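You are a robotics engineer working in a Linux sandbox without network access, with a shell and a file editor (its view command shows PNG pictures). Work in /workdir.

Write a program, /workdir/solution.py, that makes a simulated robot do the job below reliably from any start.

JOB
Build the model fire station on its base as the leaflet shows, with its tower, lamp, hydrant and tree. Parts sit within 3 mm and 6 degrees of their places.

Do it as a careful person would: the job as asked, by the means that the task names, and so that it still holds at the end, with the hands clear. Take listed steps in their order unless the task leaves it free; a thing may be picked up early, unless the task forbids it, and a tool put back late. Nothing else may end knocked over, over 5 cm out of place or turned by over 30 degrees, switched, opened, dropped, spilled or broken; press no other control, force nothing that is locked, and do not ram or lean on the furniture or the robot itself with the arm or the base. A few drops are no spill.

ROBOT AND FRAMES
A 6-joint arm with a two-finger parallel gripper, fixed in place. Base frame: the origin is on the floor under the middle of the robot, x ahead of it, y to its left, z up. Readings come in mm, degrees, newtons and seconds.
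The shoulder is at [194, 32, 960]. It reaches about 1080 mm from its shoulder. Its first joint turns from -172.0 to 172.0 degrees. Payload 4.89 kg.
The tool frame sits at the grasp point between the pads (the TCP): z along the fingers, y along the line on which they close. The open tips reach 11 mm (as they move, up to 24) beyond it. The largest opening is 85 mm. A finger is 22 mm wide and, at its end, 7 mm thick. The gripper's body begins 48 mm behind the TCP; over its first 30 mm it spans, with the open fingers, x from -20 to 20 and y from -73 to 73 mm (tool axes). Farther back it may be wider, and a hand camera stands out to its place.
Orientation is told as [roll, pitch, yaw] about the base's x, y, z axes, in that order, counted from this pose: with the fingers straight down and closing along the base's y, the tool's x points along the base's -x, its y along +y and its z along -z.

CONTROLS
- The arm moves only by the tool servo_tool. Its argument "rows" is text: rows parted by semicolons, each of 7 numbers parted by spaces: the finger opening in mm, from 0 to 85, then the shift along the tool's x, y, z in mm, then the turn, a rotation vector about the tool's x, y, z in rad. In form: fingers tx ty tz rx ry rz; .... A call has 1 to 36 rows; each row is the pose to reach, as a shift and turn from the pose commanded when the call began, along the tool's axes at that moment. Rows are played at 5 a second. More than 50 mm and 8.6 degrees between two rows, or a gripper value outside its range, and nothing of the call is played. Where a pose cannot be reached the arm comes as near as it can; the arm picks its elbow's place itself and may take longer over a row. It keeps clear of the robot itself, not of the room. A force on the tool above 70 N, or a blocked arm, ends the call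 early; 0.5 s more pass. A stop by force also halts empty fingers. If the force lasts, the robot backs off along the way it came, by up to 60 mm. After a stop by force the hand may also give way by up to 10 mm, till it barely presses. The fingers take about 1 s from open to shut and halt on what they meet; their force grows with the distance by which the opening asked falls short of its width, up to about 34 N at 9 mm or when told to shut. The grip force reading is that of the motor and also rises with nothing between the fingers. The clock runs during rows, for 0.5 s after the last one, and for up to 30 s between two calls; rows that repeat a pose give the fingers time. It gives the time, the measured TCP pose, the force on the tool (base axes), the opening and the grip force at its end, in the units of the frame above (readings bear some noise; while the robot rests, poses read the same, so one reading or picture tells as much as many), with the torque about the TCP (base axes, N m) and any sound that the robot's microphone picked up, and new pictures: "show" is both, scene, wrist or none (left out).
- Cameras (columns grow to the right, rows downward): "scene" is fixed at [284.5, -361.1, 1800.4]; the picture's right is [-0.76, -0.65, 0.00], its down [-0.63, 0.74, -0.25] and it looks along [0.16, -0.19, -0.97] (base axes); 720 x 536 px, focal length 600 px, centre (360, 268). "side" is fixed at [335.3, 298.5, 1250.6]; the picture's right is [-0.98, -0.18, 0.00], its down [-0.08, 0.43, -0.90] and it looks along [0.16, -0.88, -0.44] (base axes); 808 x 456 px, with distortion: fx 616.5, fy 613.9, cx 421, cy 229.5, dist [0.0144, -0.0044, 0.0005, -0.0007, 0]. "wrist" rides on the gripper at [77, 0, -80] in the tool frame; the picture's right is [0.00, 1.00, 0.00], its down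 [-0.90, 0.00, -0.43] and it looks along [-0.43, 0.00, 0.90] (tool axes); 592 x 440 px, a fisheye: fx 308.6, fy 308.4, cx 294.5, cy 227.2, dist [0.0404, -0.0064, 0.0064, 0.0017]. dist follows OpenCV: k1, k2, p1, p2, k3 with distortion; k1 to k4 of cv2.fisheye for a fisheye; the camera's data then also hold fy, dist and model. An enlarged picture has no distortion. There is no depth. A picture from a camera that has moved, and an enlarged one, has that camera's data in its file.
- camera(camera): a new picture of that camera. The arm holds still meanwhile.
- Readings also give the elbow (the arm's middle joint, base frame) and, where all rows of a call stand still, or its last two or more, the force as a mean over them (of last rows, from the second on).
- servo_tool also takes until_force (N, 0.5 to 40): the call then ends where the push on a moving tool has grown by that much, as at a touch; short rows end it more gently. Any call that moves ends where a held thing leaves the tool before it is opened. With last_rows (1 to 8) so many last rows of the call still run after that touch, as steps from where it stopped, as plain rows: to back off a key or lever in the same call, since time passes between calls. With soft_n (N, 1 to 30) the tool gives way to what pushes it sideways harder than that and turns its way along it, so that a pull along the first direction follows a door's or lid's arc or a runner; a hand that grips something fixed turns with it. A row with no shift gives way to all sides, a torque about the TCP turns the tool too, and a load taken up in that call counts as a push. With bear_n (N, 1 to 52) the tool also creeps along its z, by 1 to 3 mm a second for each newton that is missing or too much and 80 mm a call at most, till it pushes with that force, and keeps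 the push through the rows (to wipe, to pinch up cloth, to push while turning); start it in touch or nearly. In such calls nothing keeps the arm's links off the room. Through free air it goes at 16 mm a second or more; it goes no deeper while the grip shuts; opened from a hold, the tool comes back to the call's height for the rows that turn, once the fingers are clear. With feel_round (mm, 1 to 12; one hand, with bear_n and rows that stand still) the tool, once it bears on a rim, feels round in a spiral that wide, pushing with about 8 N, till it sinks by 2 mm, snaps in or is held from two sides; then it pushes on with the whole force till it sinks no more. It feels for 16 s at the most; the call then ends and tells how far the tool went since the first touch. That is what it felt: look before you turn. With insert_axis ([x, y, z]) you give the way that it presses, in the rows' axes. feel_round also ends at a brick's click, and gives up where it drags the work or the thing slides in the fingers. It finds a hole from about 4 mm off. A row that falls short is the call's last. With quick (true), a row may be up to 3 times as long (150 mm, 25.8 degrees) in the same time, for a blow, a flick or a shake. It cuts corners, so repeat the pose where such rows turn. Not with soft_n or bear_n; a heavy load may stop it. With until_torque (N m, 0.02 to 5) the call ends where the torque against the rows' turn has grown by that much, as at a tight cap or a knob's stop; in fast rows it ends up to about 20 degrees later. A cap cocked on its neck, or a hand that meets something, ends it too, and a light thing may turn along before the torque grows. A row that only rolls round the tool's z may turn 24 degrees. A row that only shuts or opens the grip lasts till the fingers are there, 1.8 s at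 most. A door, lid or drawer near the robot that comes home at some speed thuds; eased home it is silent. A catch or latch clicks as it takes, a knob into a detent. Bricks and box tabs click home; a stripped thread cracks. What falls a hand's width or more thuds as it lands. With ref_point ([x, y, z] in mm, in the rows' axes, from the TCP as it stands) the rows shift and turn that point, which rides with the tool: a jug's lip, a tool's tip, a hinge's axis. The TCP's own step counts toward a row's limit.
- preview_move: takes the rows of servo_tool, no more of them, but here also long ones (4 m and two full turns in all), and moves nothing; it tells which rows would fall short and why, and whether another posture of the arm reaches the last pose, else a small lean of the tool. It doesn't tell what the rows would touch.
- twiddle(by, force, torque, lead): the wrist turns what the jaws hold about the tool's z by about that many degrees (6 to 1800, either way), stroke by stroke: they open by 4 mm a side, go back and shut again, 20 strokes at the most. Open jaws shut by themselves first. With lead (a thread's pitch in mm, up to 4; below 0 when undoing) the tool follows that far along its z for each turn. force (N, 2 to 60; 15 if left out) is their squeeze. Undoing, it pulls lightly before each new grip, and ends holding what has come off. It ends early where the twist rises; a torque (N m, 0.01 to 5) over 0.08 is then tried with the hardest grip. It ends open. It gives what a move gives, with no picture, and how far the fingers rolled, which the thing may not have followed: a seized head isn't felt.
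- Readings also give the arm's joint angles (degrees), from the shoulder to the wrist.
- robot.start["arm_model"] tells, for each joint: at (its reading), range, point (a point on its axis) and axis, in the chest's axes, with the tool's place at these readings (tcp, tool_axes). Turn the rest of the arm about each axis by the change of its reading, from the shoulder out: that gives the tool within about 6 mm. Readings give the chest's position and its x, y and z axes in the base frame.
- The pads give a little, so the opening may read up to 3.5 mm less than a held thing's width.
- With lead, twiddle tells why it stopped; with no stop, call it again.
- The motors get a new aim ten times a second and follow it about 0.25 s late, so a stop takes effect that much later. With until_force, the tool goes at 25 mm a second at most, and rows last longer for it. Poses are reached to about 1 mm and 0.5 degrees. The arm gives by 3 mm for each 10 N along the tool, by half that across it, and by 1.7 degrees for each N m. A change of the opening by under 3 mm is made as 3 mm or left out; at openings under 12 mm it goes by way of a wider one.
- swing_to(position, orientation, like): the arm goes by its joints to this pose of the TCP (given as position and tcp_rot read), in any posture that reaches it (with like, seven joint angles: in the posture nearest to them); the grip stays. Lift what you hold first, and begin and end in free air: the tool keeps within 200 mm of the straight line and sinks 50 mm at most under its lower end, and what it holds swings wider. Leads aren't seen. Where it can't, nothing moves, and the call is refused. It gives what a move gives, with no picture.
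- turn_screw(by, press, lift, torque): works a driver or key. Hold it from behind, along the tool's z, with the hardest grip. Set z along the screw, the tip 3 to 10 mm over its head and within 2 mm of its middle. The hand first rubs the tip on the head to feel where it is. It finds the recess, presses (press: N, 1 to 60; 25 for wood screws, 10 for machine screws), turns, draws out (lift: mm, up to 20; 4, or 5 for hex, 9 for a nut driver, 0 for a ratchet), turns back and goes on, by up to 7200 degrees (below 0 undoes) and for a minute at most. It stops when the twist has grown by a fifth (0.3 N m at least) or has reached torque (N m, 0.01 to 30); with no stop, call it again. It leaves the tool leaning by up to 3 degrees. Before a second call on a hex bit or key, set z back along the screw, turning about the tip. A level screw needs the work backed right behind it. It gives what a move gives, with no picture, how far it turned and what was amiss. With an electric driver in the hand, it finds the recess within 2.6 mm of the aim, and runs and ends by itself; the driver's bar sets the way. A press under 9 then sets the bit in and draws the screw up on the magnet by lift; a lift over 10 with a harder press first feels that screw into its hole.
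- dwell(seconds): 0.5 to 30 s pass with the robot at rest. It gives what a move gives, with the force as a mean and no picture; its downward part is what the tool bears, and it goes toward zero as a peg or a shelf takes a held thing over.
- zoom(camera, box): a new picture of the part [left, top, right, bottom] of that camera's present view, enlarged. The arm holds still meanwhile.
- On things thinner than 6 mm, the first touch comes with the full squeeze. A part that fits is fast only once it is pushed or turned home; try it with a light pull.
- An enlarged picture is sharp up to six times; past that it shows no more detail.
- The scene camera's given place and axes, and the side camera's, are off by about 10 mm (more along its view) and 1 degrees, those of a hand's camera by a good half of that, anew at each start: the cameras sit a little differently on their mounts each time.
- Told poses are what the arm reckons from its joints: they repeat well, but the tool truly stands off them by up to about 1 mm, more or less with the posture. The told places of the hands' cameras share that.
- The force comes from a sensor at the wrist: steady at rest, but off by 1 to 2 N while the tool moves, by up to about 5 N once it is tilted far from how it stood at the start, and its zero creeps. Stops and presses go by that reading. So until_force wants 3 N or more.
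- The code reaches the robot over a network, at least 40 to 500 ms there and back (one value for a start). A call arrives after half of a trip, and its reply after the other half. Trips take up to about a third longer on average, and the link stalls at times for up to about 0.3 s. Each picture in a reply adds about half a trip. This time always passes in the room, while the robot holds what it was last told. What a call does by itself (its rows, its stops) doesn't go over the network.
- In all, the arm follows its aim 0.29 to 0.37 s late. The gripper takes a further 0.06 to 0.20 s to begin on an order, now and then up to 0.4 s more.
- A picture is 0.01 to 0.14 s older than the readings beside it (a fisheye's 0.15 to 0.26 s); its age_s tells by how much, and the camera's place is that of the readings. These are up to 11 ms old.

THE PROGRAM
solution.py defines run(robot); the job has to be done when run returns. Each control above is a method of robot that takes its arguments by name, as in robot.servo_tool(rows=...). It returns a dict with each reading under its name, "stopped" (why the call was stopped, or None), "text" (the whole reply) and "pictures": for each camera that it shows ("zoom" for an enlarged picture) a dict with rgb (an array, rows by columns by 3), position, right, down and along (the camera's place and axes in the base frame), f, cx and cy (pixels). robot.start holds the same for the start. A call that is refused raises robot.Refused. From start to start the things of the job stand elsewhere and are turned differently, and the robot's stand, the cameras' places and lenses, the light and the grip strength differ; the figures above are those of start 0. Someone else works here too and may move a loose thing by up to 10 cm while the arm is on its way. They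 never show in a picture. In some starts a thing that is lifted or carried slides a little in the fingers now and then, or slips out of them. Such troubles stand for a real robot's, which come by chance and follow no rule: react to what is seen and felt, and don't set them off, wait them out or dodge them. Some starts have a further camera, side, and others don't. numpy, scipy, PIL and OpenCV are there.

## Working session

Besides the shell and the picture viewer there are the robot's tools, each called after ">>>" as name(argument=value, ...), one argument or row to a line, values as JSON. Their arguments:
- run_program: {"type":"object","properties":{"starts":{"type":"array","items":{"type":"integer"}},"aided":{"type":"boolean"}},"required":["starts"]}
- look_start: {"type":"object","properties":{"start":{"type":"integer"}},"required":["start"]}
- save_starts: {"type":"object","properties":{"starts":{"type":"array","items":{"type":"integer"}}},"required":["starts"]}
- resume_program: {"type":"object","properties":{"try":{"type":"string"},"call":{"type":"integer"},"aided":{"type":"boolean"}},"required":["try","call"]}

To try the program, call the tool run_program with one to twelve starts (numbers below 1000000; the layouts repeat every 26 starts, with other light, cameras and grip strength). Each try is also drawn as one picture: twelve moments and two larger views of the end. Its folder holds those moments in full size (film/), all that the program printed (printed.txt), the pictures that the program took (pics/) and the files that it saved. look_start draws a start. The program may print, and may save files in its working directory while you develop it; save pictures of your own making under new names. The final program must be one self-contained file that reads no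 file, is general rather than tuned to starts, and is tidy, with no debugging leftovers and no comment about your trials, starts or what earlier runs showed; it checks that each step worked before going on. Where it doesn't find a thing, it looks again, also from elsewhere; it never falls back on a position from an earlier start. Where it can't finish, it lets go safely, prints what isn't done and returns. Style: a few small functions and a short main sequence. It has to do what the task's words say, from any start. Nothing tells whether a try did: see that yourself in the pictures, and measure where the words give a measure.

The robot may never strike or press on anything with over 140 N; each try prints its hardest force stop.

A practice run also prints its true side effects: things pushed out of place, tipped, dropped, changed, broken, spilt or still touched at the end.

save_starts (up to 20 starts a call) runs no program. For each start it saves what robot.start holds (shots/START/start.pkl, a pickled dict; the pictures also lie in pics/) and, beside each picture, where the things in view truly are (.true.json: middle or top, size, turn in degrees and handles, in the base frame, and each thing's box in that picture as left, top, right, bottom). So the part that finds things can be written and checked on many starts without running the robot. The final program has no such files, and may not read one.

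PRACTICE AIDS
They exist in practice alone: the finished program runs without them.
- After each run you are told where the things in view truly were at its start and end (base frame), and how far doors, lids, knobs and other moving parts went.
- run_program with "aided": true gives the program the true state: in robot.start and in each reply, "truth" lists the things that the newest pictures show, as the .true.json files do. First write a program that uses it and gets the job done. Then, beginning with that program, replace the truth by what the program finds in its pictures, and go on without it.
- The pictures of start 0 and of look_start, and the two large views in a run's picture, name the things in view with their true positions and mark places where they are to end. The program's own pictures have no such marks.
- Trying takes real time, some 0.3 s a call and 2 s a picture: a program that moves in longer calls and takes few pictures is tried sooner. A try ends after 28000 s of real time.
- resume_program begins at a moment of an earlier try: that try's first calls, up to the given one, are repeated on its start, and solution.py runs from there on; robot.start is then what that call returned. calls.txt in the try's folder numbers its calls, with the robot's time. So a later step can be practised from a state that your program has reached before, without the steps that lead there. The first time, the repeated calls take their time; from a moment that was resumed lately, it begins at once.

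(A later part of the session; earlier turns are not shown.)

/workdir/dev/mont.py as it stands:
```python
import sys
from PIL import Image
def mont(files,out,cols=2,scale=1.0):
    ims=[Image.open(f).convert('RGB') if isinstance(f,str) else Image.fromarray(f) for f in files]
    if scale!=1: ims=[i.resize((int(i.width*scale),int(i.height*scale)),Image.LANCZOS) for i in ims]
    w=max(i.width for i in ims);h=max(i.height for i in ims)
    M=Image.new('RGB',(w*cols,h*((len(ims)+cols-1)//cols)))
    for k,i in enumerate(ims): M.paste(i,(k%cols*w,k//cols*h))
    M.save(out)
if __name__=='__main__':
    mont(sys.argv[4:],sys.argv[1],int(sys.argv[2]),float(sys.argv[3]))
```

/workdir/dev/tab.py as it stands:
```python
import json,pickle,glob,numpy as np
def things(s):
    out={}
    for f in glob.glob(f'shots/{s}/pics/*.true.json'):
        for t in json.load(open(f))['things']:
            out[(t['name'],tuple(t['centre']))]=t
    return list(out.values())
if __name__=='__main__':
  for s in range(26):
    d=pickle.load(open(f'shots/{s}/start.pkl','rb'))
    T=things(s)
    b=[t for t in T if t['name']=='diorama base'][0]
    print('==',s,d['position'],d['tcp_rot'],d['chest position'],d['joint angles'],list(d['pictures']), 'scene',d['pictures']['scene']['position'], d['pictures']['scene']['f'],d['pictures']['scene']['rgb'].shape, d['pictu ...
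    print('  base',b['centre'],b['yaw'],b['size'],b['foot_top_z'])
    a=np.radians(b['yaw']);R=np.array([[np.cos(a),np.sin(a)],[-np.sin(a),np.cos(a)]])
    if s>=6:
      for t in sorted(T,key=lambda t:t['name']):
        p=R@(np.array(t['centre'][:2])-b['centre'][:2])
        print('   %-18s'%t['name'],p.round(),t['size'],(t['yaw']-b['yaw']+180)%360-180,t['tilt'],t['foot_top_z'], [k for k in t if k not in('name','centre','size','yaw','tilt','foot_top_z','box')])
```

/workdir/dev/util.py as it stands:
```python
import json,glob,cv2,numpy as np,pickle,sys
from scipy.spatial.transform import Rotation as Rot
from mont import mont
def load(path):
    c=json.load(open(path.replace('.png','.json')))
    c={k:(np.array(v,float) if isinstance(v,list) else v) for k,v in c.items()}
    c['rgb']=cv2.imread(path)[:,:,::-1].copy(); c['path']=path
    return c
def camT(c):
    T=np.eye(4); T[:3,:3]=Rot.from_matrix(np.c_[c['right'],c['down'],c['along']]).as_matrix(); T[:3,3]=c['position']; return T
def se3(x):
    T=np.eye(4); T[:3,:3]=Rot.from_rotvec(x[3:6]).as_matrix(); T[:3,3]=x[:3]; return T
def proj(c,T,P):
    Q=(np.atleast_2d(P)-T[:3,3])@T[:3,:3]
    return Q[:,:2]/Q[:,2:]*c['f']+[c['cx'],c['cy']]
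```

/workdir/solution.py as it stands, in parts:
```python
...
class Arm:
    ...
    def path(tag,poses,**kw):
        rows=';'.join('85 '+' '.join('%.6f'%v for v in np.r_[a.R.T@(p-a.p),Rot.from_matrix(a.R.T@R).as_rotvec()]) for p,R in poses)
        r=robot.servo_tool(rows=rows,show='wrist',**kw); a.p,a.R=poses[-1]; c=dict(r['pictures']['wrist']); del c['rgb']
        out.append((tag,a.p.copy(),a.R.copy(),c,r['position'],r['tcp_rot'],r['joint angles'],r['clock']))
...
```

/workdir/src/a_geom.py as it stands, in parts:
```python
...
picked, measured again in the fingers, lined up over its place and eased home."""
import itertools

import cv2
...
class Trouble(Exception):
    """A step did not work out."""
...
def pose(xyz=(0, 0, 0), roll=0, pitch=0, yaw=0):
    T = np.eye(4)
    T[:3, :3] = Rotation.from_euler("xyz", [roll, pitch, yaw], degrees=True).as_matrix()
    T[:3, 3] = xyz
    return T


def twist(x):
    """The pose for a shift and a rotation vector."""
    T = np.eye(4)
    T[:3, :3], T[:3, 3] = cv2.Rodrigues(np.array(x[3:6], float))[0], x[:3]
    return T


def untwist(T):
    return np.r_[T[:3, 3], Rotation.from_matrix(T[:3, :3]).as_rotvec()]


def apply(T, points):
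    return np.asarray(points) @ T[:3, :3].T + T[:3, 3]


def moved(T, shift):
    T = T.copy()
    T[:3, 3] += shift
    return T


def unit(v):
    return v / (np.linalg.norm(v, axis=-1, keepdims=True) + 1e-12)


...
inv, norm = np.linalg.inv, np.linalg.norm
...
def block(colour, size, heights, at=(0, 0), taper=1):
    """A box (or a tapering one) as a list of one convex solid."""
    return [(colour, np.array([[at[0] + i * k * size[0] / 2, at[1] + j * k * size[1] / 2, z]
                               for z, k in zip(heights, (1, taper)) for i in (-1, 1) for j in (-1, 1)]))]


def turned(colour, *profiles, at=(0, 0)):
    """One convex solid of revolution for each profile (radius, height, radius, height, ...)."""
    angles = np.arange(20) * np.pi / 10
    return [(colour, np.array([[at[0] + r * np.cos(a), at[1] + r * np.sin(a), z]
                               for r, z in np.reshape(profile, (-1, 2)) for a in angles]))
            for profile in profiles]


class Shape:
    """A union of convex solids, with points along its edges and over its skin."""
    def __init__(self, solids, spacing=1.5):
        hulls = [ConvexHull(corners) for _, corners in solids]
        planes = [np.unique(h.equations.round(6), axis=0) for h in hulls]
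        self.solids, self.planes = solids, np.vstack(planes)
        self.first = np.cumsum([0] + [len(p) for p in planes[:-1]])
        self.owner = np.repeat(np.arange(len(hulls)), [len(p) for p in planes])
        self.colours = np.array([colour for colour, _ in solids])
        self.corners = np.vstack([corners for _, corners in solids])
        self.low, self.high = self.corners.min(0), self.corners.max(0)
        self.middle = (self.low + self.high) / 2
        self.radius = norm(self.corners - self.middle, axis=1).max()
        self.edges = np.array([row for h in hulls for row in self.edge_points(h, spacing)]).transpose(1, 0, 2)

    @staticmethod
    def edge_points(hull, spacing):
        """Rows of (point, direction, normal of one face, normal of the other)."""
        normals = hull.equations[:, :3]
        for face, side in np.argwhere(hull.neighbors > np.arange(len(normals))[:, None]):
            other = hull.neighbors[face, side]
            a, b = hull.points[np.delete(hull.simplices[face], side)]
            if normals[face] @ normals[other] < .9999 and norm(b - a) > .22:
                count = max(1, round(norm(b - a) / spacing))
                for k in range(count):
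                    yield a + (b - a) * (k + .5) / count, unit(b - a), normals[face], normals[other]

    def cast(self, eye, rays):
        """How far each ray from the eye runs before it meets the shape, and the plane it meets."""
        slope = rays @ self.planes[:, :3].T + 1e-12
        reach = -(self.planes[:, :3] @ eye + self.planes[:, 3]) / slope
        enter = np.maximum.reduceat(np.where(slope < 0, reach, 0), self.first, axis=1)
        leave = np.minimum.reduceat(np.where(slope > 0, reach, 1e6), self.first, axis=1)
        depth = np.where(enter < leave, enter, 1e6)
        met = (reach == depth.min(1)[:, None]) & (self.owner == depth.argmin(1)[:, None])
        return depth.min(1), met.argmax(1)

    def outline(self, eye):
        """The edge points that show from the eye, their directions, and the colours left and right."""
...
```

View /workdir/start0/pics/000_wrist.png

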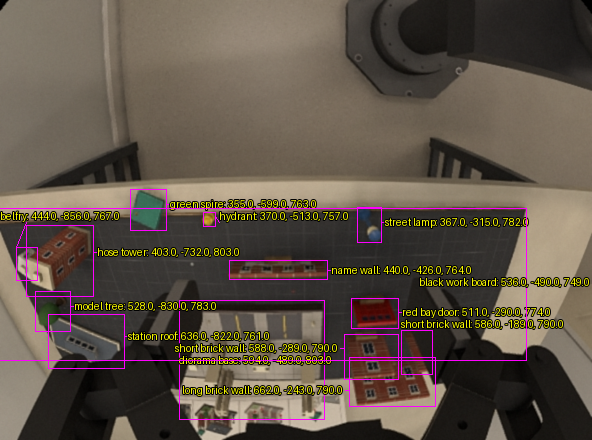

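View /workdir/start0/pics/000_side.png

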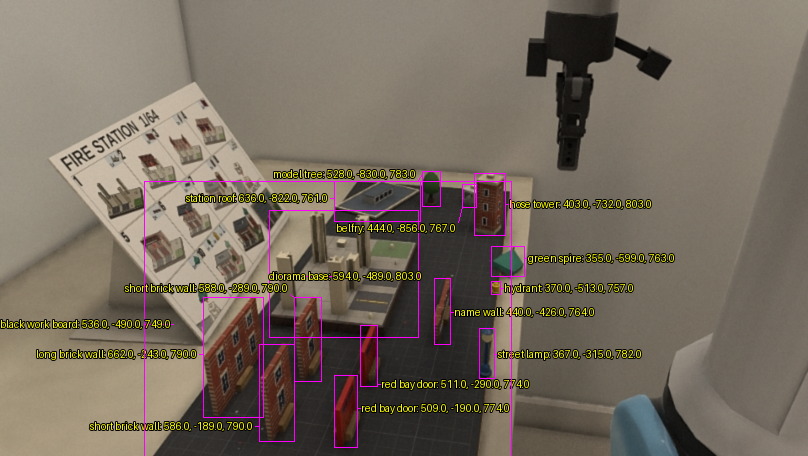

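```bash
cd /workdir; python3 dev/mont.py dev/v.png 4 0.6 $(ls runs/006_start1/pics/*zoom.png | sed -n '1p;5p;10p;14p;16p;18p;20p;22p;24p;26p;28p;30p'); python3 - <<'E'
import sys; sys.path.insert(0,'dev')
from tab import *
for t in things(1): print(t)
E
```

```text
{'name': 'diorama base', 'centre': [547.0, -497.0, 803.0], 'size': [256.0, 164.0, 110.0], 'yaw': -90.0, 'tilt': 0, 'foot_top_z': [748.0, 857.0], 'box': [268, 130, 406, 254]}
{'name': 'long brick wall', 'centre': [619.0, -252.0, 790.0], 'size': [126.0, 6.0, 84.0], 'yaw': -90.0, 'tilt': 0, 'foot_top_z': [748.0, 832.0]}
{'name': 'short brick wall', 'centre': [544.0, -297.0, 790.0], 'size': [63.0, 6.0, 84.0], 'yaw': -90.0, 'tilt': 0, 'foot_top_z': [748.0, 832.0], 'box': [234, 140, 269, 169]}
{'name': 'short brick wall', 'centre': [544.0, -197.0, 790.0], 'size': [63.0, 6.0, 84.0], 'yaw': -90.0, 'tilt': 0, 'foot_top_z': [748.0, 832.0], 'box': [192, 123, 230, 152]}
{'name': 'red bay door', 'centre': [467.0, -297.0, 774.0], 'size': [56.0, 6.0, 52.0], 'yaw': -90.0, 'tilt': 0, 'foot_top_z': [748.0, 800.0], 'box': [222, 178, 252, 199]}
{'name': 'red bay door', 'centre': [467.0, -197.0, 774.0], 'size': [56.0, 6.0, 52.0], 'yaw': -90.0, 'tilt': 0, 'foot_top_z': [748.0, 800.0], 'box': [181, 159, 212, 181]}
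{'name': 'name wall', 'centre': [394.0, -432.0, 764.0], 'size': [126.0, 6.0, 32.0], 'yaw': -90.0, 'tilt': 0, 'foot_top_z': [748.0, 780.0], 'box': [250, 230, 306, 260]}
{'name': 'station roof', 'centre': [644.0, -822.0, 761.0], 'size': [162.0, 99.0, 26.0], 'yaw': 118.0, 'tilt': 0, 'foot_top_z': [748.0, 774.0], 'box': [453, 194, 533, 243]}
{'name': 'hose tower', 'centre': [328.0, -530.0, 803.0], 'size': [38.0, 38.0, 111.0], 'yaw': -176.0, 'tilt': 0, 'foot_top_z': [748.0, 859.0], 'box': [288, 272, 318, 305]}
{'name': 'belfry', 'centre': [342.0, -825.0, 767.0], 'size': [34.0, 34.0, 38.0], 'yaw': -22.0, 'tilt': 0, 'foot_top_z': [748.0, 786.0], 'box': [426, 334, 451, 358]}
{'name': 'green spire', 'centre': [454.0, -688.0, 765.0], 'size': [40.0, 40.0, 35.0], 'yaw': -132.0, 'tilt': 0, 'foot_top_z': [748.0, 783.0], 'box': [387, 258, 412, 283]}
{'name': 'street lamp', 'centre': [364.0, -277.0, 782.0], 'size': [17.0, 17.0, 68.0], 'yaw': 146.0, 'tilt': 0, 'foot_top_z': [748.0, 816.0], 'box': [198, 218, 214, 234]}
{'name': 'hydrant', 'centre': [306.0, -596.0, 749.0], 'size': [13.0, 13.0, 18.0], 'yaw': 58.0, 'tilt': 0, 'foot_top_z': [740.0, 758.0], 'box': [327, 313, 334, 319]}
{'name': 'model tree', 'centre': [364.0, -643.0, 783.0], 'size': [36.0, 34.0, 70.0], 'yaw': 55.0, 'tilt': 0, 'foot_top_z': [748.0, 818.0], 'box': [353, 288, 371, 307]}
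{'name': 'black work board', 'centre': [489.0, -497.0, 749.0], 'size': [880.0, 340.0, 19.0], 'yaw': -90.0, 'tilt': 0, 'foot_top_z': [740.0, 759.0], 'box': [119, 99, 544, 380]}
{'name': 'leaflet', 'centre': [796.0, -455.0, 873.0], 'size': [420.0, 193.0, 265.0], 'yaw': -92.0, 'tilt': 0, 'foot_top_z': [740.0, 1005.0], 'box': [268, 0, 486, 171]}
```

View /workdir/dev/v.png

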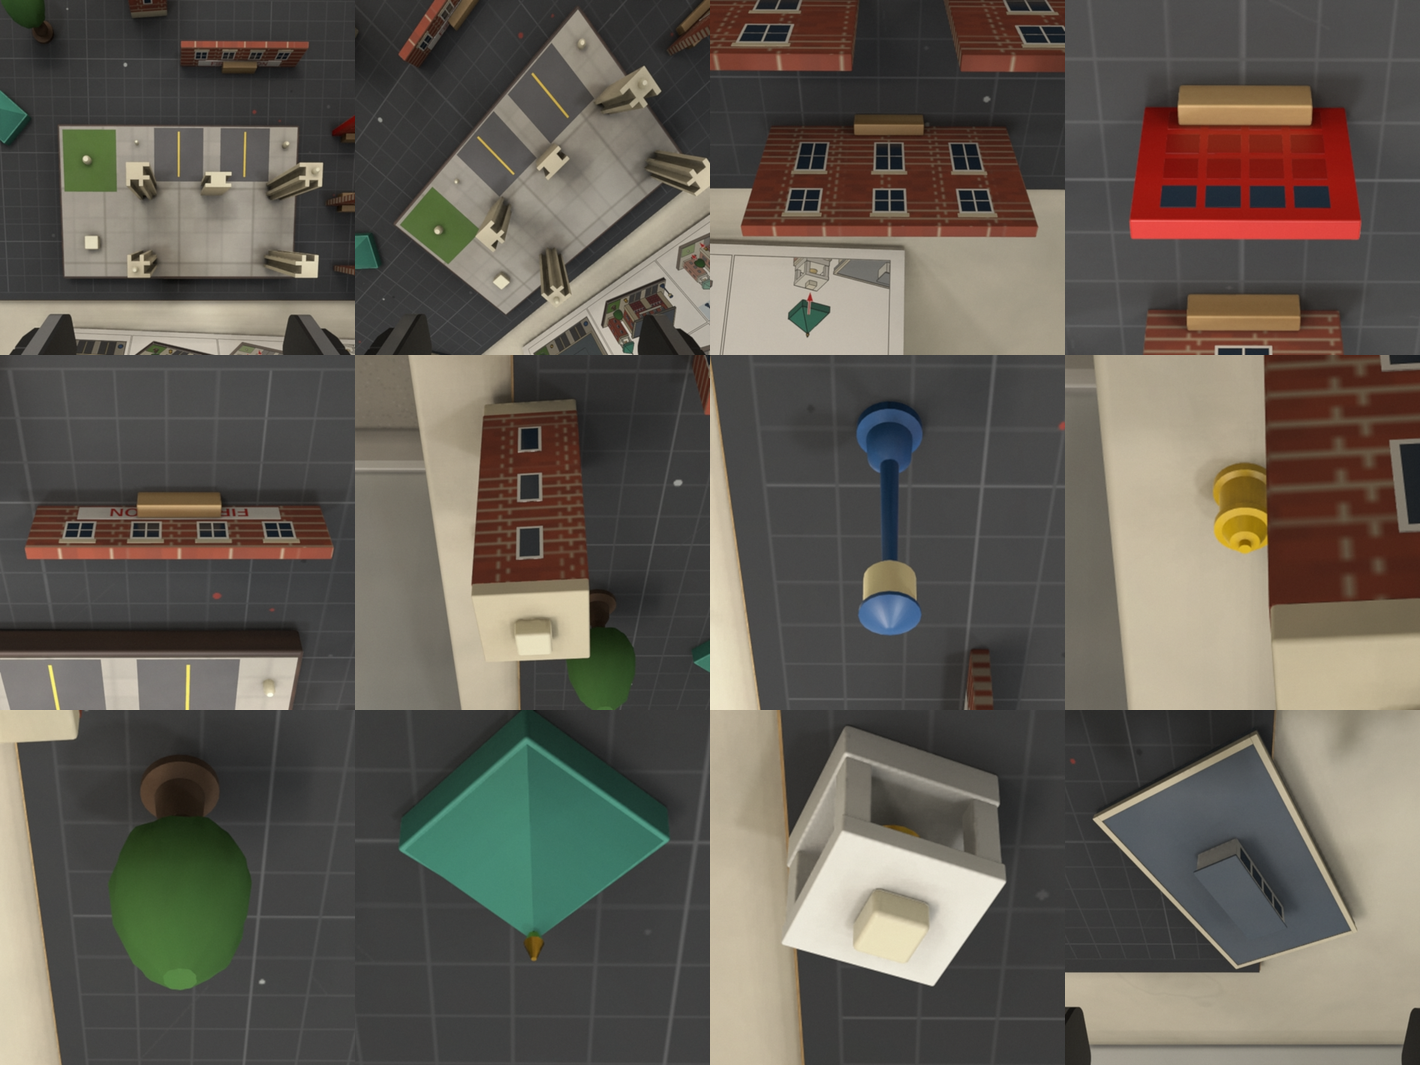

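```bash
cd /workdir; python3 - <<'E'
s=open('src/a_geom.py').read()
s=s.replace('''        self.edges = np.array([row for h in hulls for row in self.edge_points(h, spacing)]).transpose(1, 0, 2)
''','''        self.edges = np.array([row for h in hulls for row in self.edge_points(h, spacing)]).transpose(1, 0, 2)
        skins = [self.skin_points(h, 2 * spacing) for h in hulls]
        skin, colours = np.vstack(skins), np.repeat(self.colours, [len(s) for s in skins])
        outside = self.distance(skin[:, :3] + .05 * skin[:, 3:]) > 0
        self.skin, self.normals, self.skin_colours = skin[outside, :3], skin[outside, 3:], colours[outside]
''')
s=s.replace('''    def cast(self, eye, rays):''','''    @staticmethod
    def skin_points(hull, spacing):
        """Rows of (point, normal), spread evenly over the faces."""
        a, b, c = hull.points[hull.simplices].transpose(1, 0, 2)
        area = np.cumsum(norm(np.cross(b - a, c - a), axis=1)) / 2 / spacing ** 2
        k = np.arange(area[-1])
        face, u, v = np.searchsorted(area, k), np.sqrt(k * .7549 % 1)[:, None], (k * .5698 % 1)[:, None]
        return np.c_[a[face] * (1 - u) + u * (b[face] * v + c[face] * (1 - v)), hull.equations[face, :3]]

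    def distance(self, points):
        """About how far each point is from the shape; below 0 inside."""
        return np.maximum.reduceat(self.planes[:, :3] @ points.T + self.planes[:, 3:], self.first).min(0)

    def cast(self, eye, rays):''')
s=s.replace("import itertools\n","import functools\nimport itertools\n")
open('src/a_geom.py','w').write(s)
E
cat > src/b_kit.py <<'E'


# ---------------------------------------------------------------- the kit

DECK, POST = 19.1, 84.5                                # top of the base's plate, and of the posts above it
LEFT, RIGHT, FRONT, BACK = -105.84, 35.34, -15.09, 62.54   # lines of the posts on the base
TOWER, TREE, HYDRANT, LAMP = (92.8, 42.3), (96.9, -44.45), (44.4, -62.6), (-112.9, -60.4)   # the pegs
MIDDLE, BAYS = (LEFT + RIGHT) / 2, ((3 * LEFT + RIGHT) / 4, (LEFT + 3 * RIGHT) / 4)
BOARD = (880, 340, 8)
ROUND = 15                                             # the period that stands for "any turn"


class Thing:
    """period: the turn after which it looks the same. grips: (height, reach of the tips past it, width, turn).
    It belongs at the pose seat on the thing on, and goes depth mm onto its peg or into its slots."""

    def __init__(self, name, solids, spacing=1., period=360, grips=(), on=None, seat=None, depth=0):
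        self.name, self.shape, self.period, self.grips = name, Shape(solids, spacing), period, grips
        self.on, self.seat, self.depth = on, seat, depth
        self.pose, self.built = None, False

    def corners(self):
        return apply(self.pose, self.shape.corners)

    def middle(self):
        return apply(self.pose, self.shape.middle)

    def turns(self):
        return [pose(yaw=yaw) for yaw in range(0, 360, self.period)]


def post(x, y, height, slots):
    solids = block("cream", (13.23, 13.23), (DECK, DECK + height), (x, y))
    for (dx, dy), side in itertools.product(slots, (-5.035, 5.035)):
        solids += block("cream", (4.94, 3.16) if dx else (3.16, 4.94), (DECK, DECK + height),
                        (x + 9.085 * dx + side * dy, y + 9.085 * dy + side * dx))
    return solids


def make_base():
    solids = block("dull", (256, 164), (0, DECK - .3)) + block("paving", (252.3, 159.6), (DECK - .3, DECK))
    solids += block("green", (56.5, 64.6), (DECK - .2, DECK + .1), (94.8, -44.45))
    for x in BAYS:
        solids += block("road", (52.4, 55.5), (DECK - .2, DECK + .1), (x, -50.9))
        solids += block("yellow", (1.9, 46.5), (DECK, DECK + .2), (x, -51.4))
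    for (x, dx), (y, dy) in itertools.product(((LEFT, 1), (RIGHT, -1)), ((FRONT, 1), (BACK, -1))):
        solids += post(x, y, POST, [(dx, 0), (0, dy)])
    solids += post(MIDDLE, FRONT, 52, [(1, 0), (-1, 0)]) + block("cream", (13.7, 13.7), (DECK, DECK + 9.2), TOWER)
    for at, z, radius, shank, tip, height in (
            ((LEFT, FRONT), DECK + POST, 2.8, 2.9, 1.3, 5.8), ((RIGHT, BACK), DECK + POST, 2.8, 2.9, 1.3, 5.8),
            (TREE, DECK, 4.05, 5.6, 2.5, 8), (HYDRANT, DECK, 2.1, 3.5, 1, 6), (LAMP, DECK, 3.1, 5, 1.5, 8.2)):
        solids += turned("cream", (radius, z, radius, z + shank, tip, z + height), at=at)
    return Thing("base", solids, 2.)


def make_walls(base):
    side = (FRONT + BACK) / 2
    return [Thing(name, block(colour, (length, 5.9), (0, height)), 1.5, 180, [(height - bite, bite, 6, 0)],
                  base, pose((x, y, DECK + z), yaw=yaw), POST - z)
            for name, colour, length, height, bite, x, y, z, yaw in (
                ("long wall", "brick", 126.4, 83.8, 10, MIDDLE, BACK, 0, 0),
                ("left wall", "brick", 63.2, 83.8, 10, LEFT, side, 0, 90),
                ("right wall", "brick", 63.2, 83.8, 10, RIGHT, side, 0, 90),
                ("left door", "red", 56.1, 51.8, 8, BAYS[0], FRONT, 0, 0),
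                ("right door", "red", 56.1, 51.8, 8, BAYS[1], FRONT, 0, 0),
                ("name wall", "brick", 126.4, 31.8, 8, MIDDLE, FRONT, 52, 0))]


def make_tops(base):
    solids = block("slate", (162.2, 99.3), (0, 8)) + block("slate", (70.3, 26.5), (8, 25.5))
    solids += block("slate", (72.9, 27.7), (25.5, 26.3))
    for side in (-1, 1):
        solids += block("cream", (162.2, 3.45), (8, 8.8), (0, side * 47.925))
        solids += block("cream", (3.45, 99.3), (8, 8.8), (side * 79.375, 0))
    roof = Thing("roof", solids, 2., 180, [(18.5, 7, 26, 0), (18.5, 7, 70, 90)],
                 base, pose((MIDDLE, (FRONT + BACK) / 2, DECK + POST)), 6)
    solids = block("cream", (38.3, 38.3), (0, 7.6)) + block("brick", (38.3, 38.3), (7.6, 98.8))
    solids += block("cream", (38.3, 38.3), (98.8, 103.8)) + block("cream", (11.4, 11.4), (103.8, 110.8))
    tower = Thing("tower", solids, 1.5, 90, [(90, 10, 38, 0)], base, pose((*TOWER, DECK)), 9.2)
    solids = block("white", (34.3, 34.3), (0, 8.2)) + block("white", (34.3, 34.3), (25.9, 30.4))
    solids += block("cream", (11.6, 11.6), (30.4, 37.2))
    for at in itertools.product((-13.9, 13.9), repeat=2):
        solids += block("white", (5.4, 5.4), (8.2, 25.9), at)
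    belfry = Thing("belfry", solids, 1., 90, [(17, 13, 34, 0)], tower, pose((0, 0, 103.8)), 7)
    solids = block("teal", (40.3, 40.3), (0, 8.2)) + block("teal", (38.2, 38.2), (8.2, 34.3), taper=.04)
    solids += turned("dull", (.8, 34.3, 2, 35.8, .4, 40))
    return [roof, tower, belfry, Thing("spire", solids, 1., 90, [(6.2, 4.2, 40, 0)], belfry, pose((0, 0, 30.4)), 7)]


def make_street(base):
    tree = turned("brown", (11.2, 0, 11.2, 2), (6.7, 2, 6.7, 11, 3.5, 16), (3.5, 16, 3.5, 24))
    tree += turned("green", (8, 23, 15.4, 28, 18.3, 38, 17, 50, 12.6, 60, 7.8, 66, 4.1, 69.4))
    hydrant = turned("yellow", (6.6, 0, 6.6, 1.5), (5.1, 1.5, 5.1, 10.4), (6.3, 10.4, 6.3, 11.7),
                     (4.6, 11.7, 3.1, 15.2), (1.2, 15.2, 1.2, 17.2))
    lamp = turned("blue", (8.65, 0, 8.65, 2.7), (5.8, 2.7, 5.8, 11.5, 2.3, 14.7), (2.3, 14.7, 1.8, 49.7),
                  (7.1, 63.3, 7.1, 64.3, .5, 68.8)) + turned("cream", (2.3, 49.7, 6.1, 53.1, 6.1, 63.3))
    return [Thing("tree", tree, 1., ROUND, [(42, 13, 35, 0)], base, pose((*TREE, DECK)), 8),
            Thing("hydrant", hydrant, .7, ROUND, [(8, 5, 12, 0)], base, pose((*HYDRANT, DECK)), 6),
            Thing("lamp", lamp, .8, ROUND, [(58, 9, 13, 0)], base, pose((*LAMP, DECK)), 8.2)]
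E
cat > src/c_arm.py <<'E'


# ---------------------------------------------------------------- the arm

DOWN = pose(pitch=180)   # the tool with its fingers straight down
OPEN, STRETCH = 85, 808  # the widest opening; the most that is asked of the arm from shoulder to wrist


def tips(opening):
    """How far the finger tips reach past the tool's point."""
    return np.sqrt(57.15 ** 2 - (opening / 2 - 5.5) ** 2) - 33.15


@functools.lru_cache(None)
def hand(opening):
    """The gripper and its camera, in the tool's axes."""
    tip = tips(opening)
    solids = block("dull", (40, 150), (-95, tip - 52)) + block("dull", (80, 80), (-150, -68))
    solids += block("dull", (25, 40), (-110, -60), (-47.5, 0)) + block("dull", (65, 32), (-115, -68), (72.5, 0))
    for side, (wide, thick, heights) in itertools.product((-1, 1), (
            (22, 7.5, (tip - 8, tip)), (22, 14, (tip - 38, tip - 8)), (39, 36, (tip - 55, tip - 36)))):
        solids += block("dull", (wide, thick), heights, (0, side * (opening + thick) / 2))
    return Shape(solids, 20)


def camera_pose(picture):
    T = pose(picture["position"])
    T[:3, :3] = Rotation.from_matrix(np.c_[picture["right"], picture["down"], picture["along"]]).as_matrix()
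    return T


class Arm:
    """Keeps the pose last asked for (aim) and the pose last read (tool)."""

    def __init__(self, robot):
        self.robot, self.lens, self.mounts = robot, robot.start["pictures"]["wrist"], []
        self.shoulder = np.add(robot.start["chest position"], robot.start["arm_model"]["point"][0])
        self.read(robot.start)
        self.aim, self.opening = self.tool, OPEN

    def read(self, reply):
        """The camera's place is told more finely than the tool's, so it is preferred."""
        self.tool, self.width = pose(reply["position"], *reply["tcp_rot"]) @ DOWN, reply["grip_width"]
        self.force = np.array(reply["ft_force"])
        if "wrist" in reply.get("pictures", {}):
            camera = camera_pose(reply["pictures"]["wrist"])
            self.mounts.append(untwist(inv(self.tool) @ camera))
            self.mount = twist(np.median(self.mounts[:12], axis=0))
            self.tool = camera @ inv(self.mount)

    def joints(self, T):
        """Swing, how far out and up the wrist is from the shoulder, and the wrist's three angles."""
        x, y, _ = apply(T, (0, 0, -242)) - self.shoulder
        swing = np.degrees(np.arctan2(y, x) - np.arcsin(min(1, 134 / np.hypot(x, y))))
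        local = inv(pose(self.shoulder, yaw=swing)) @ T @ DOWN
        pitch, roll, spin = Rotation.from_matrix(local[:3, :3]).as_euler("YXZ")
        out, _, up = apply(local, (0, 0, 242))
        return np.r_[swing, out - 100 * np.cos(pitch), up + 100 * np.sin(pitch), np.degrees([pitch, roll, spin])]

    def frames(self, q):
        """The two wrist frames and the tool for such joints."""
        first = pose(self.shoulder, yaw=q[0]) @ pose((q[1], 134, q[2]), pitch=q[3])
        second = first @ pose((100, 0, 0), roll=q[4])
        return first, second, second @ pose((0, 0, -242), yaw=q[5]) @ DOWN

    def reaches(self, T):
        swing, out, up, pitch, roll, spin = self.joints(T)
        return (-100 < swing < 60 and out > 130 and 190 < np.hypot(out, up) < STRETCH
                and -70 < pitch < 48 and abs(roll) < 55 and abs(spin) < 170)

    def links(self, T):
        """Middles of balls, 60 mm in radius, that cover the wrist and the end of the forearm."""
        first, second, _ = self.frames(self.joints(T))
        return np.vstack([apply(first, [(-20, 0, 0), (40, 0, 0), (0, -60, 0), (0, -110, 0), (0, -150, 0)]),
                          apply(second, [(0, 0, 20), (0, 0, -40), (0, 0, -90)])])

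    def raised(self, q, by):
        """The joints for a pose that much higher, drawn in where the arm is too short for it."""
        up = q[2] + max(by, 0)
        return np.r_[q[0], min(q[1], np.sqrt((STRETCH + 3) ** 2 - up ** 2)), up, q[3:]]

    def play(self, poses, **options):
        """Runs through the poses. False if the arm was stopped or fell short."""
        for first in range(0, len(poses), 36):
            batch = poses[first:first + 36]
            rows = [" ".join(f"{v:.5f}" for v in (self.opening, *untwist(inv(self.aim) @ T))) for T in batch]
            reply = self.robot.servo_tool(rows=";".join(rows), **options)
            self.read(reply)
            if reply["stopped"] or "out of reach" in reply["text"] or norm((self.tool - batch[-1])[:3, 3]) > 8:
                self.aim = self.tool
                return False
            drift = untwist(inv(batch[-1]) @ self.tool) * ("until_force" not in options)
            self.aim = batch[-1] @ twist(drift / 4)
        return True

    def grip(self, opening):
        self.opening = min(opening, OPEN)
        self.play([self.aim] * 2)

    def slide(self, goal, step=20, **options):
        """A straight move, step mm a row."""
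        way = untwist(inv(self.aim) @ goal)
        count = int(max(norm(way[:3]) / step, norm(way[3:]) / .1)) + 1
        return self.play([self.aim @ twist(way * min(1, k / count)) for k in range(1, count + 2)], **options)

    def travel(self, goal, ceiling, load=()):
        """Up, across with the hand and its load above the ceiling, and down to the goal."""
        body = np.vstack([hand(OPEN).corners, hand(0).corners, *load])

        def high(q):
            return self.raised(q, ceiling - apply(self.frames(q)[2], body)[:, 2].min())

        start, end = self.joints(self.aim), self.joints(goal)
        corners = [start, *map(high, np.linspace(start, end, 12)), end]
        fine = [self.frames(q)[2] for a, b in zip(corners, corners[1:]) for q in np.linspace(a, b, 40)]
        rows = [self.aim]
        for k, (T, following) in enumerate(zip(fine, fine[1:])):
            step = untwist(inv(rows[-1]) @ following)
            if k in (39, len(fine) - 40):
                rows += [T, T]
            elif norm(step[:3]) > 42 or norm(step[3:]) > .14:
                rows.append(T)
        if not self.play(rows[1:] + [goal] * 2, show="wrist"):
            raise Trouble("the arm did not get where it was sent")

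    def settle(self, goal, error, tries=10):
        """The arm lands a little off each time; lands anew until error(tool) is below 1."""
        for attempt in range(tries):
            away = apply(pose(yaw=self.joints(goal)[0]), (1, 1, 1))
            aside = moved(goal, 3 * away) @ twist(np.r_[0, 0, 0, .02 * away @ goal[:3, :3]])
            self.play([aside, aside, goal, goal], show="wrist")
            if error(self.tool) < 1 + attempt / tries:
                return
E
cat > src/d_vision.py <<'E'


# ---------------------------------------------------------------- fitting shapes to pictures

class View:
    """An undistorted picture, the camera's pose, and where the hand was."""

    def __init__(self, picture, correction, arm):
        self.pose = camera_pose(picture) @ correction
        self.f, self.centre = picture["f"], np.array([picture["cx"], picture["cy"]]) - .5
        self.image = cv2.GaussianBlur(np.float32(picture["rgb"]), (0, 0), .9)
        self.hand = hand(round(arm.width)), arm.tool

    @property
    def eye(self):
        return self.pose[:3, 3]

    def pixels(self, points):
        local = (points - self.eye) @ self.pose[:3, :3]
        return local[..., :2] / np.maximum(local[..., 2:], 1) * self.f + self.centre

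    def sample(self, points):
        return cv2.remap(self.image, np.float32(self.pixels(points)), None, cv2.INTER_LINEAR,
                         borderMode=cv2.BORDER_REPLICATE)

    def shows(self, points, others):
        """Which points are in the picture and not behind the hand or one of the other things."""
        pixels, depth = self.pixels(points), norm(points - self.eye, axis=1)
        seen = ((pixels > 3) & (pixels < np.subtract(self.image.shape[1::-1], 4))).all(1)
        return seen & in_sight(self.eye, points, [self.hand] + [(t.shape, t.pose) for t in others])


def in_sight(eye, points, screens):
    rays, depth = unit(points - eye), norm(points - eye, axis=1)
    seen = np.ones(len(points), bool)
    for shape, T in screens:
        near = seen & (norm(np.cross(apply(T, shape.middle) - eye, rays), axis=1) < shape.radius)
        if near.any():
            seen[near] = shape.cast(apply(inv(T), eye), rays[near] @ T[:3, :3])[0] > depth[near] - 1.5
    return seen


class Edges:
    """For each point of a shape's outline, how much the pictures look like an edge along a line across it."""
    STEPS = np.arange(-14, 15)

    def __init__(self, shape, T, views, others, reach):
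        rows = [self.scan(shape, T, view, others, reach) for view in views]
        self.points, self.across, self.step, self.contrast, self.by_camera = map(np.concatenate, zip(*rows))
        g = self.contrast
        self.strength = g / (g + 10)
        self.peaks = (g >= np.roll(g, 1, 1)) & (g > np.roll(g, -1, 1)) & (g > 2.5) & (abs(self.STEPS) < 13)

    def scan(self, shape, T, view, others, reach):
        points, along, _, _ = shape.outline(apply(inv(T), view.eye))
        points, along = apply(T, points), along @ T[:3, :3].T
        seen = view.shows(points, others)
        points, along = points[seen], along[seen]
        across, pixel = unit(np.cross(points - view.eye, along)), norm(points - view.eye, axis=1) / view.f
        step = np.maximum(reach / 12, pixel / 2)
        lines = points[:, None] + (step[:, None] * self.STEPS)[..., None] * across[:, None]
        contrast = np.zeros(lines.shape[:2])
        if seen.any():
            colours = sum(view.sample(lines + (k * pixel[:, None] * along)[:, None]) for k in (-1.5, 0, 1.5)) / 3
            contrast = 2 * norm(np.gradient(colours, axis=1), axis=2)
        return points, across, step, contrast, -self.slopes(view.pose, points, across)

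    @staticmethod
    def slopes(frame, points, across):
        """How far each point goes across its edge for a shift and a turn in the frame."""
        return np.c_[across @ frame[:3, :3], np.cross(points - frame[:3, 3], across) @ frame[:3, :3]]

    def nearest(self, expected, reach):
        """The offset of the edge that best suits each expected one, and its weight."""
        near = np.exp(-((self.step[:, None] * self.STEPS - expected[:, None]) / reach[:, None]) ** 2)
        rows, best = np.arange(len(near)), (self.peaks * self.strength * near).argmax(1)
        a, b, c = (self.contrast[rows, best + k] for k in (-1, 0, 1))
        offset = (self.STEPS[best] + np.clip((a - c) / (a - 2 * b + c - 1e-6), -1, 1) / 2) * self.step
        return offset, (self.peaks * self.strength)[rows, best] / (1 + (2 * (offset - expected) / reach) ** 2) ** 2

    def best_shift(self, slopes, spread):
        """The change of pose, of about that spread, that lays most of the outline on edges."""
        merit = cv2.GaussianBlur(self.peaks * self.strength, (7, 1), 1)
        random, best = np.random.default_rng(0), np.zeros((8, len(spread)))
        rows = random.permutation(len(merit))[:600]
        for scale in (1, .6, .3, .15, .07):
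            tries = np.vstack([best, np.repeat(best, 60, 0) + random.normal(size=(480, len(spread))) * spread * scale])
            bins = np.clip(np.rint(tries @ slopes[rows].T / self.step[rows]).astype(int) + 14, 0, 28)
            best = tries[np.argsort(-merit[rows, bins].sum(1))[:8]]
        return best[0]


def spread(x, y, z, roll, pitch, yaw):
    return np.r_[x, y, z, np.radians([roll, pitch, yaw])] + 1e-6


def fit(shape, T, views, others, doubt, reach, frame=None, camera_doubt=spread(*[0] * 6)):
    """The pose near T at which the shape's outline lies on the pictures' edges, and the share of it that does.
    doubt tells how far T may be off in the frame's axes; with camera_doubt, the views are corrected as well."""
    frame = pose(T[:3, 3]) if frame is None else frame
    doubt, total, share = np.r_[doubt, camera_doubt], np.zeros(12), 0
    for reach in [reach / 2.5 ** k for k in range(4) if reach / 2.5 ** k > 1.2] + [1, .7]:
        edges = Edges(shape, T, views, others, reach)
        if len(edges.points) < 8:
            return T, 0
        slopes, x = np.c_[edges.slopes(frame, edges.points, edges.across), edges.by_camera], np.zeros(12)
        if reach > 1.2:
            x = edges.best_shift(slopes, np.minimum(doubt, reach / 3 / (slopes.std(0) + abs(slopes.mean(0)) + 1e-6)))
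        for _ in range(5):
            offset, weight = edges.nearest(slopes @ x, np.maximum(min(reach, 1), 3 * edges.step))
            weighted = slopes.T * weight / (.4 ** 2 + (2 * edges.step) ** 2)
            x = np.linalg.solve(weighted @ slopes + np.diag(doubt ** -2), weighted @ offset - total / doubt ** 2)
        T, total, share = frame @ twist(x[:6]) @ inv(frame) @ T, total + x, np.mean(weight > .08)
        for view in views:
            view.pose = view.pose @ twist(x[6:])
    return T, share
E
python3 - <<'E'
s=open('/workdir/src/a_geom.py').read()
s=s.replace("depth = np.where(enter < leave, enter, 1e6)","depth = np.where((0 < enter) & (enter < leave), enter, 1e6)")
open('/workdir/src/a_geom.py','w').write(s)
E
cat > dev/core.py <<'E'
import glob,os,sys,time
os.environ['OMP_NUM_THREADS']='1'
exec(compile(''.join(open(f).read() for f in sorted(glob.glob('/workdir/src/[a-x]_*.py'))),'sol','exec'))
from util import load,mont,pickle
from types import SimpleNamespace as NS
def mkview(c,X=np.eye(4),width=85,mount=None):
    M=twist(np.r_[76.8,0,-79.2,0,0,0]); M[:3,:3]=Rotation.from_matrix(np.c_[[0,1,0],[-.9026,0,-.4305],[-.4305,0,.9026]]).as_matrix()
    v=View(c,X,NS(width=width,tool=camera_pose(c)@inv(M))); v.rgb=c['rgb']; return v
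def draw(v,items,others=(),scale=1):
    im=cv2.resize(np.uint8(np.clip(getattr(v,'rgb',v.image),0,255)),None,fx=scale,fy=scale,interpolation=cv2.INTER_CUBIC)
    for sh,T in items:
        P=apply(T,sh.outline(apply(inv(T),v.eye))[0]); P=P[v.shows(P,others)]
        for p in v.pixels(P): cv2.circle(im,tuple(np.round(((p+.5)*scale-.5)*16).astype(int)),12,(0,255,0),-1,cv2.LINE_AA,4)
    return im
def fmt(T): return '(%.2f %.2f %.2f | %.2f %.2f %.2f)'%(*T[:3,3],*Rotation.from_matrix(T[:3,:3]).as_euler('xyz',degrees=True))
E
cat > dev/t1.py <<'E'
from core import *
t=time.time(); base=make_base(); parts=make_walls(base)+make_tops(base)+make_street(base); print('kit',time.time()-t,[len(p.shape.skin) for p in [base]+parts])
C=[load(p) for p in sorted(glob.glob('../runs/006_start1/pics/*zoom.png'))]
V=[mkview(c) for c in C[:9]]; told=V[0].pose.copy()
t=time.time(); T,s=fit(base.shape,pose([549,-495,748],yaw=-91),V,[],spread(5,5,5,.1,.1,2),12,camera_doubt=spread(4,4,4,.6,.6,.6)); print(time.time()-t,fmt(T),s)
X=inv(told)@V[0].pose; print(fmt(X))
P={p.name:p for p in parts}
rng=np.random.default_rng(0); ims=[]
for i,(n,at,yaw) in enumerate([('long wall',[619,-252,748],-90),('left wall',[544,-197,748],-90),('left door',[467,-197,748],-90),('name wall',[394,-432,748],-90),('tower',[328,-530,748],-176),('lamp',[364,-277,748],0),('hydrant',[306,-596,740],0),('tree',[364,-643,748],0),('spire',[454,-688,748],-132),('belfry',[342,-825,748],-22),('roof',[644,-822,748],118)]):
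    vs=[mkview(c,X) for c in C[9+2*i:11+2*i]]
    for k in range(4):
        t=time.time(); T,s=fit(P[n].shape,pose(at+rng.normal(size=3)*[3,3,0],yaw=yaw+rng.normal()*4),vs,[],spread(4,4,2,3,3,6*(P[n].period>15)),10)
        print('%-10s'%n,fmt(moved(T,-np.array(at))),'%.2f %.2fs'%(s,time.time()-t))
    ims.append(draw(vs[0],[(P[n].shape,T)]))
mont(ims,'v.png',4,.6)
E
cd dev; OMP_NUM_THREADS=1 python3 t1.py
```

```text
kit 0.47470569610595703 [8590, 2630, 1370, 1370, 788, 788, 1101, 2582, 2131, 2015, 1429, 1618, 415, 855]
4.843062162399292 (547.21 -496.50 747.92 | 0.06 0.04 -89.69) 0.8236862274650938
(-2.03 3.39 -1.61 | -0.02 0.53 -0.53)
long wall  (-0.08 0.60 -0.39 | 0.12 0.05 -89.55) 0.88 0.07s
long wall  (-0.08 0.60 -0.39 | 0.12 0.05 -89.55) 0.88 0.07s
long wall  (-0.09 0.60 -0.39 | 0.12 0.05 -89.55) 0.88 0.07s
long wall  (-0.09 0.60 -0.39 | 0.12 0.05 -89.55) 0.88 0.07s
left wall  (-3.26 0.63 2.99 | -4.18 0.19 -89.71) 0.84 0.06s
left wall  (1.12 0.67 -0.54 | 0.73 0.12 -89.65) 0.93 0.06s
left wall  (3.24 1.31 2.94 | 0.17 -0.06 -89.65) 0.73 0.06s
left wall  (0.01 0.55 -0.54 | -0.03 0.05 -89.62) 0.99 0.06s
left door  (0.09 0.49 -0.34 | -0.02 0.08 -89.65) 1.00 0.05s
left door  (0.10 0.48 -0.34 | -0.02 0.08 -89.65) 1.00 0.05s
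left door  (0.09 0.49 -0.34 | -0.02 0.08 -89.65) 1.00 0.05s
left door  (0.10 0.48 -0.34 | -0.02 0.08 -89.64) 1.00 0.05s
name wall  (-0.43 2.26 -0.21 | -1.48 0.09 -89.64) 0.83 0.08s
name wall  (0.24 0.61 -0.25 | -0.29 0.11 -89.67) 0.86 0.08s
name wall  (-0.02 0.61 -0.24 | -0.77 0.11 -89.66) 0.96 0.08s
name wall  (-4.06 -1.75 -5.79 | -0.69 0.04 -89.61) 0.77 0.07s
tower      (0.21 0.53 -0.64 | -0.14 0.04 -175.47) 0.95 0.11s
tower      (0.21 0.53 -0.64 | -0.14 0.04 -175.47) 0.95 0.11s
tower      (0.81 -4.71 0.71 | 3.05 0.04 -175.30) 0.70 0.10s
tower      (0.21 0.53 -0.64 | -0.14 0.04 -175.47) 0.95 0.11s
lamp       (0.04 0.42 -0.77 | 0.04 0.11 -4.36) 0.93 0.10s
lamp       (0.04 0.41 -0.77 | 0.05 0.10 5.18) 0.92 0.09s
lamp       (0.04 0.41 -0.77 | 0.05 0.10 6.30) 0.93 0.10s
lamp       (0.04 0.43 -0.77 | 0.06 0.10 4.13) 0.92 0.09s
hydrant    (0.11 0.42 0.07 | 0.27 -0.05 -5.61) 0.88 0.08s
hydrant    (0.08 0.42 0.07 | 0.23 0.08 -4.30) 0.87 0.08s
hydrant    (0.08 0.43 0.06 | 0.29 0.01 2.49) 0.88 0.08s
hydrant    (0.05 0.41 0.08 | 0.18 0.17 0.44) 0.88 0.07s
tree       (0.11 0.99 0.02 | 0.39 0.11 -3.03) 0.71 0.08s
tree       (0.13 0.89 -0.11 | 0.42 0.05 4.66) 0.73 0.07s
tree       (0.12 0.96 -0.04 | 0.39 0.09 -5.71) 0.69 0.07s
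tree       (0.11 1.08 0.10 | 0.38 0.12 1.03) 0.74 0.09s
spire      (-0.08 0.23 0.14 | -0.53 -0.37 -131.56) 0.82 0.11s
spire      (-0.08 0.23 0.14 | -0.53 -0.37 -131.55) 0.82 0.12s
spire      (-0.08 0.23 0.14 | -0.53 -0.37 -131.55) 0.82 0.11s
spire      (-0.08 0.23 0.14 | -0.53 -0.38 -131.56) 0.82 0.10s
belfry     (0.38 0.18 -0.84 | 0.04 0.06 -22.29) 0.94 0.12s
belfry     (0.38 0.18 -0.84 | 0.05 0.05 -22.29) 0.94 0.11s
belfry     (0.38 0.18 -0.84 | 0.04 0.05 -22.29) 0.94 0.11s
belfry     (0.38 0.18 -0.84 | 0.04 0.05 -22.29) 0.94 0.11s
roof       (0.27 1.44 0.65 | 0.95 0.18 118.46) 0.75 0.16s
roof       (0.30 1.49 0.79 | 0.85 0.18 118.46) 0.76 0.16s
roof       (1.42 -1.99 -0.84 | 1.99 -0.47 118.29) 0.68 0.17s
roof       (0.27 1.44 0.65 | 0.95 0.18 118.46) 0.75 0.18s
```

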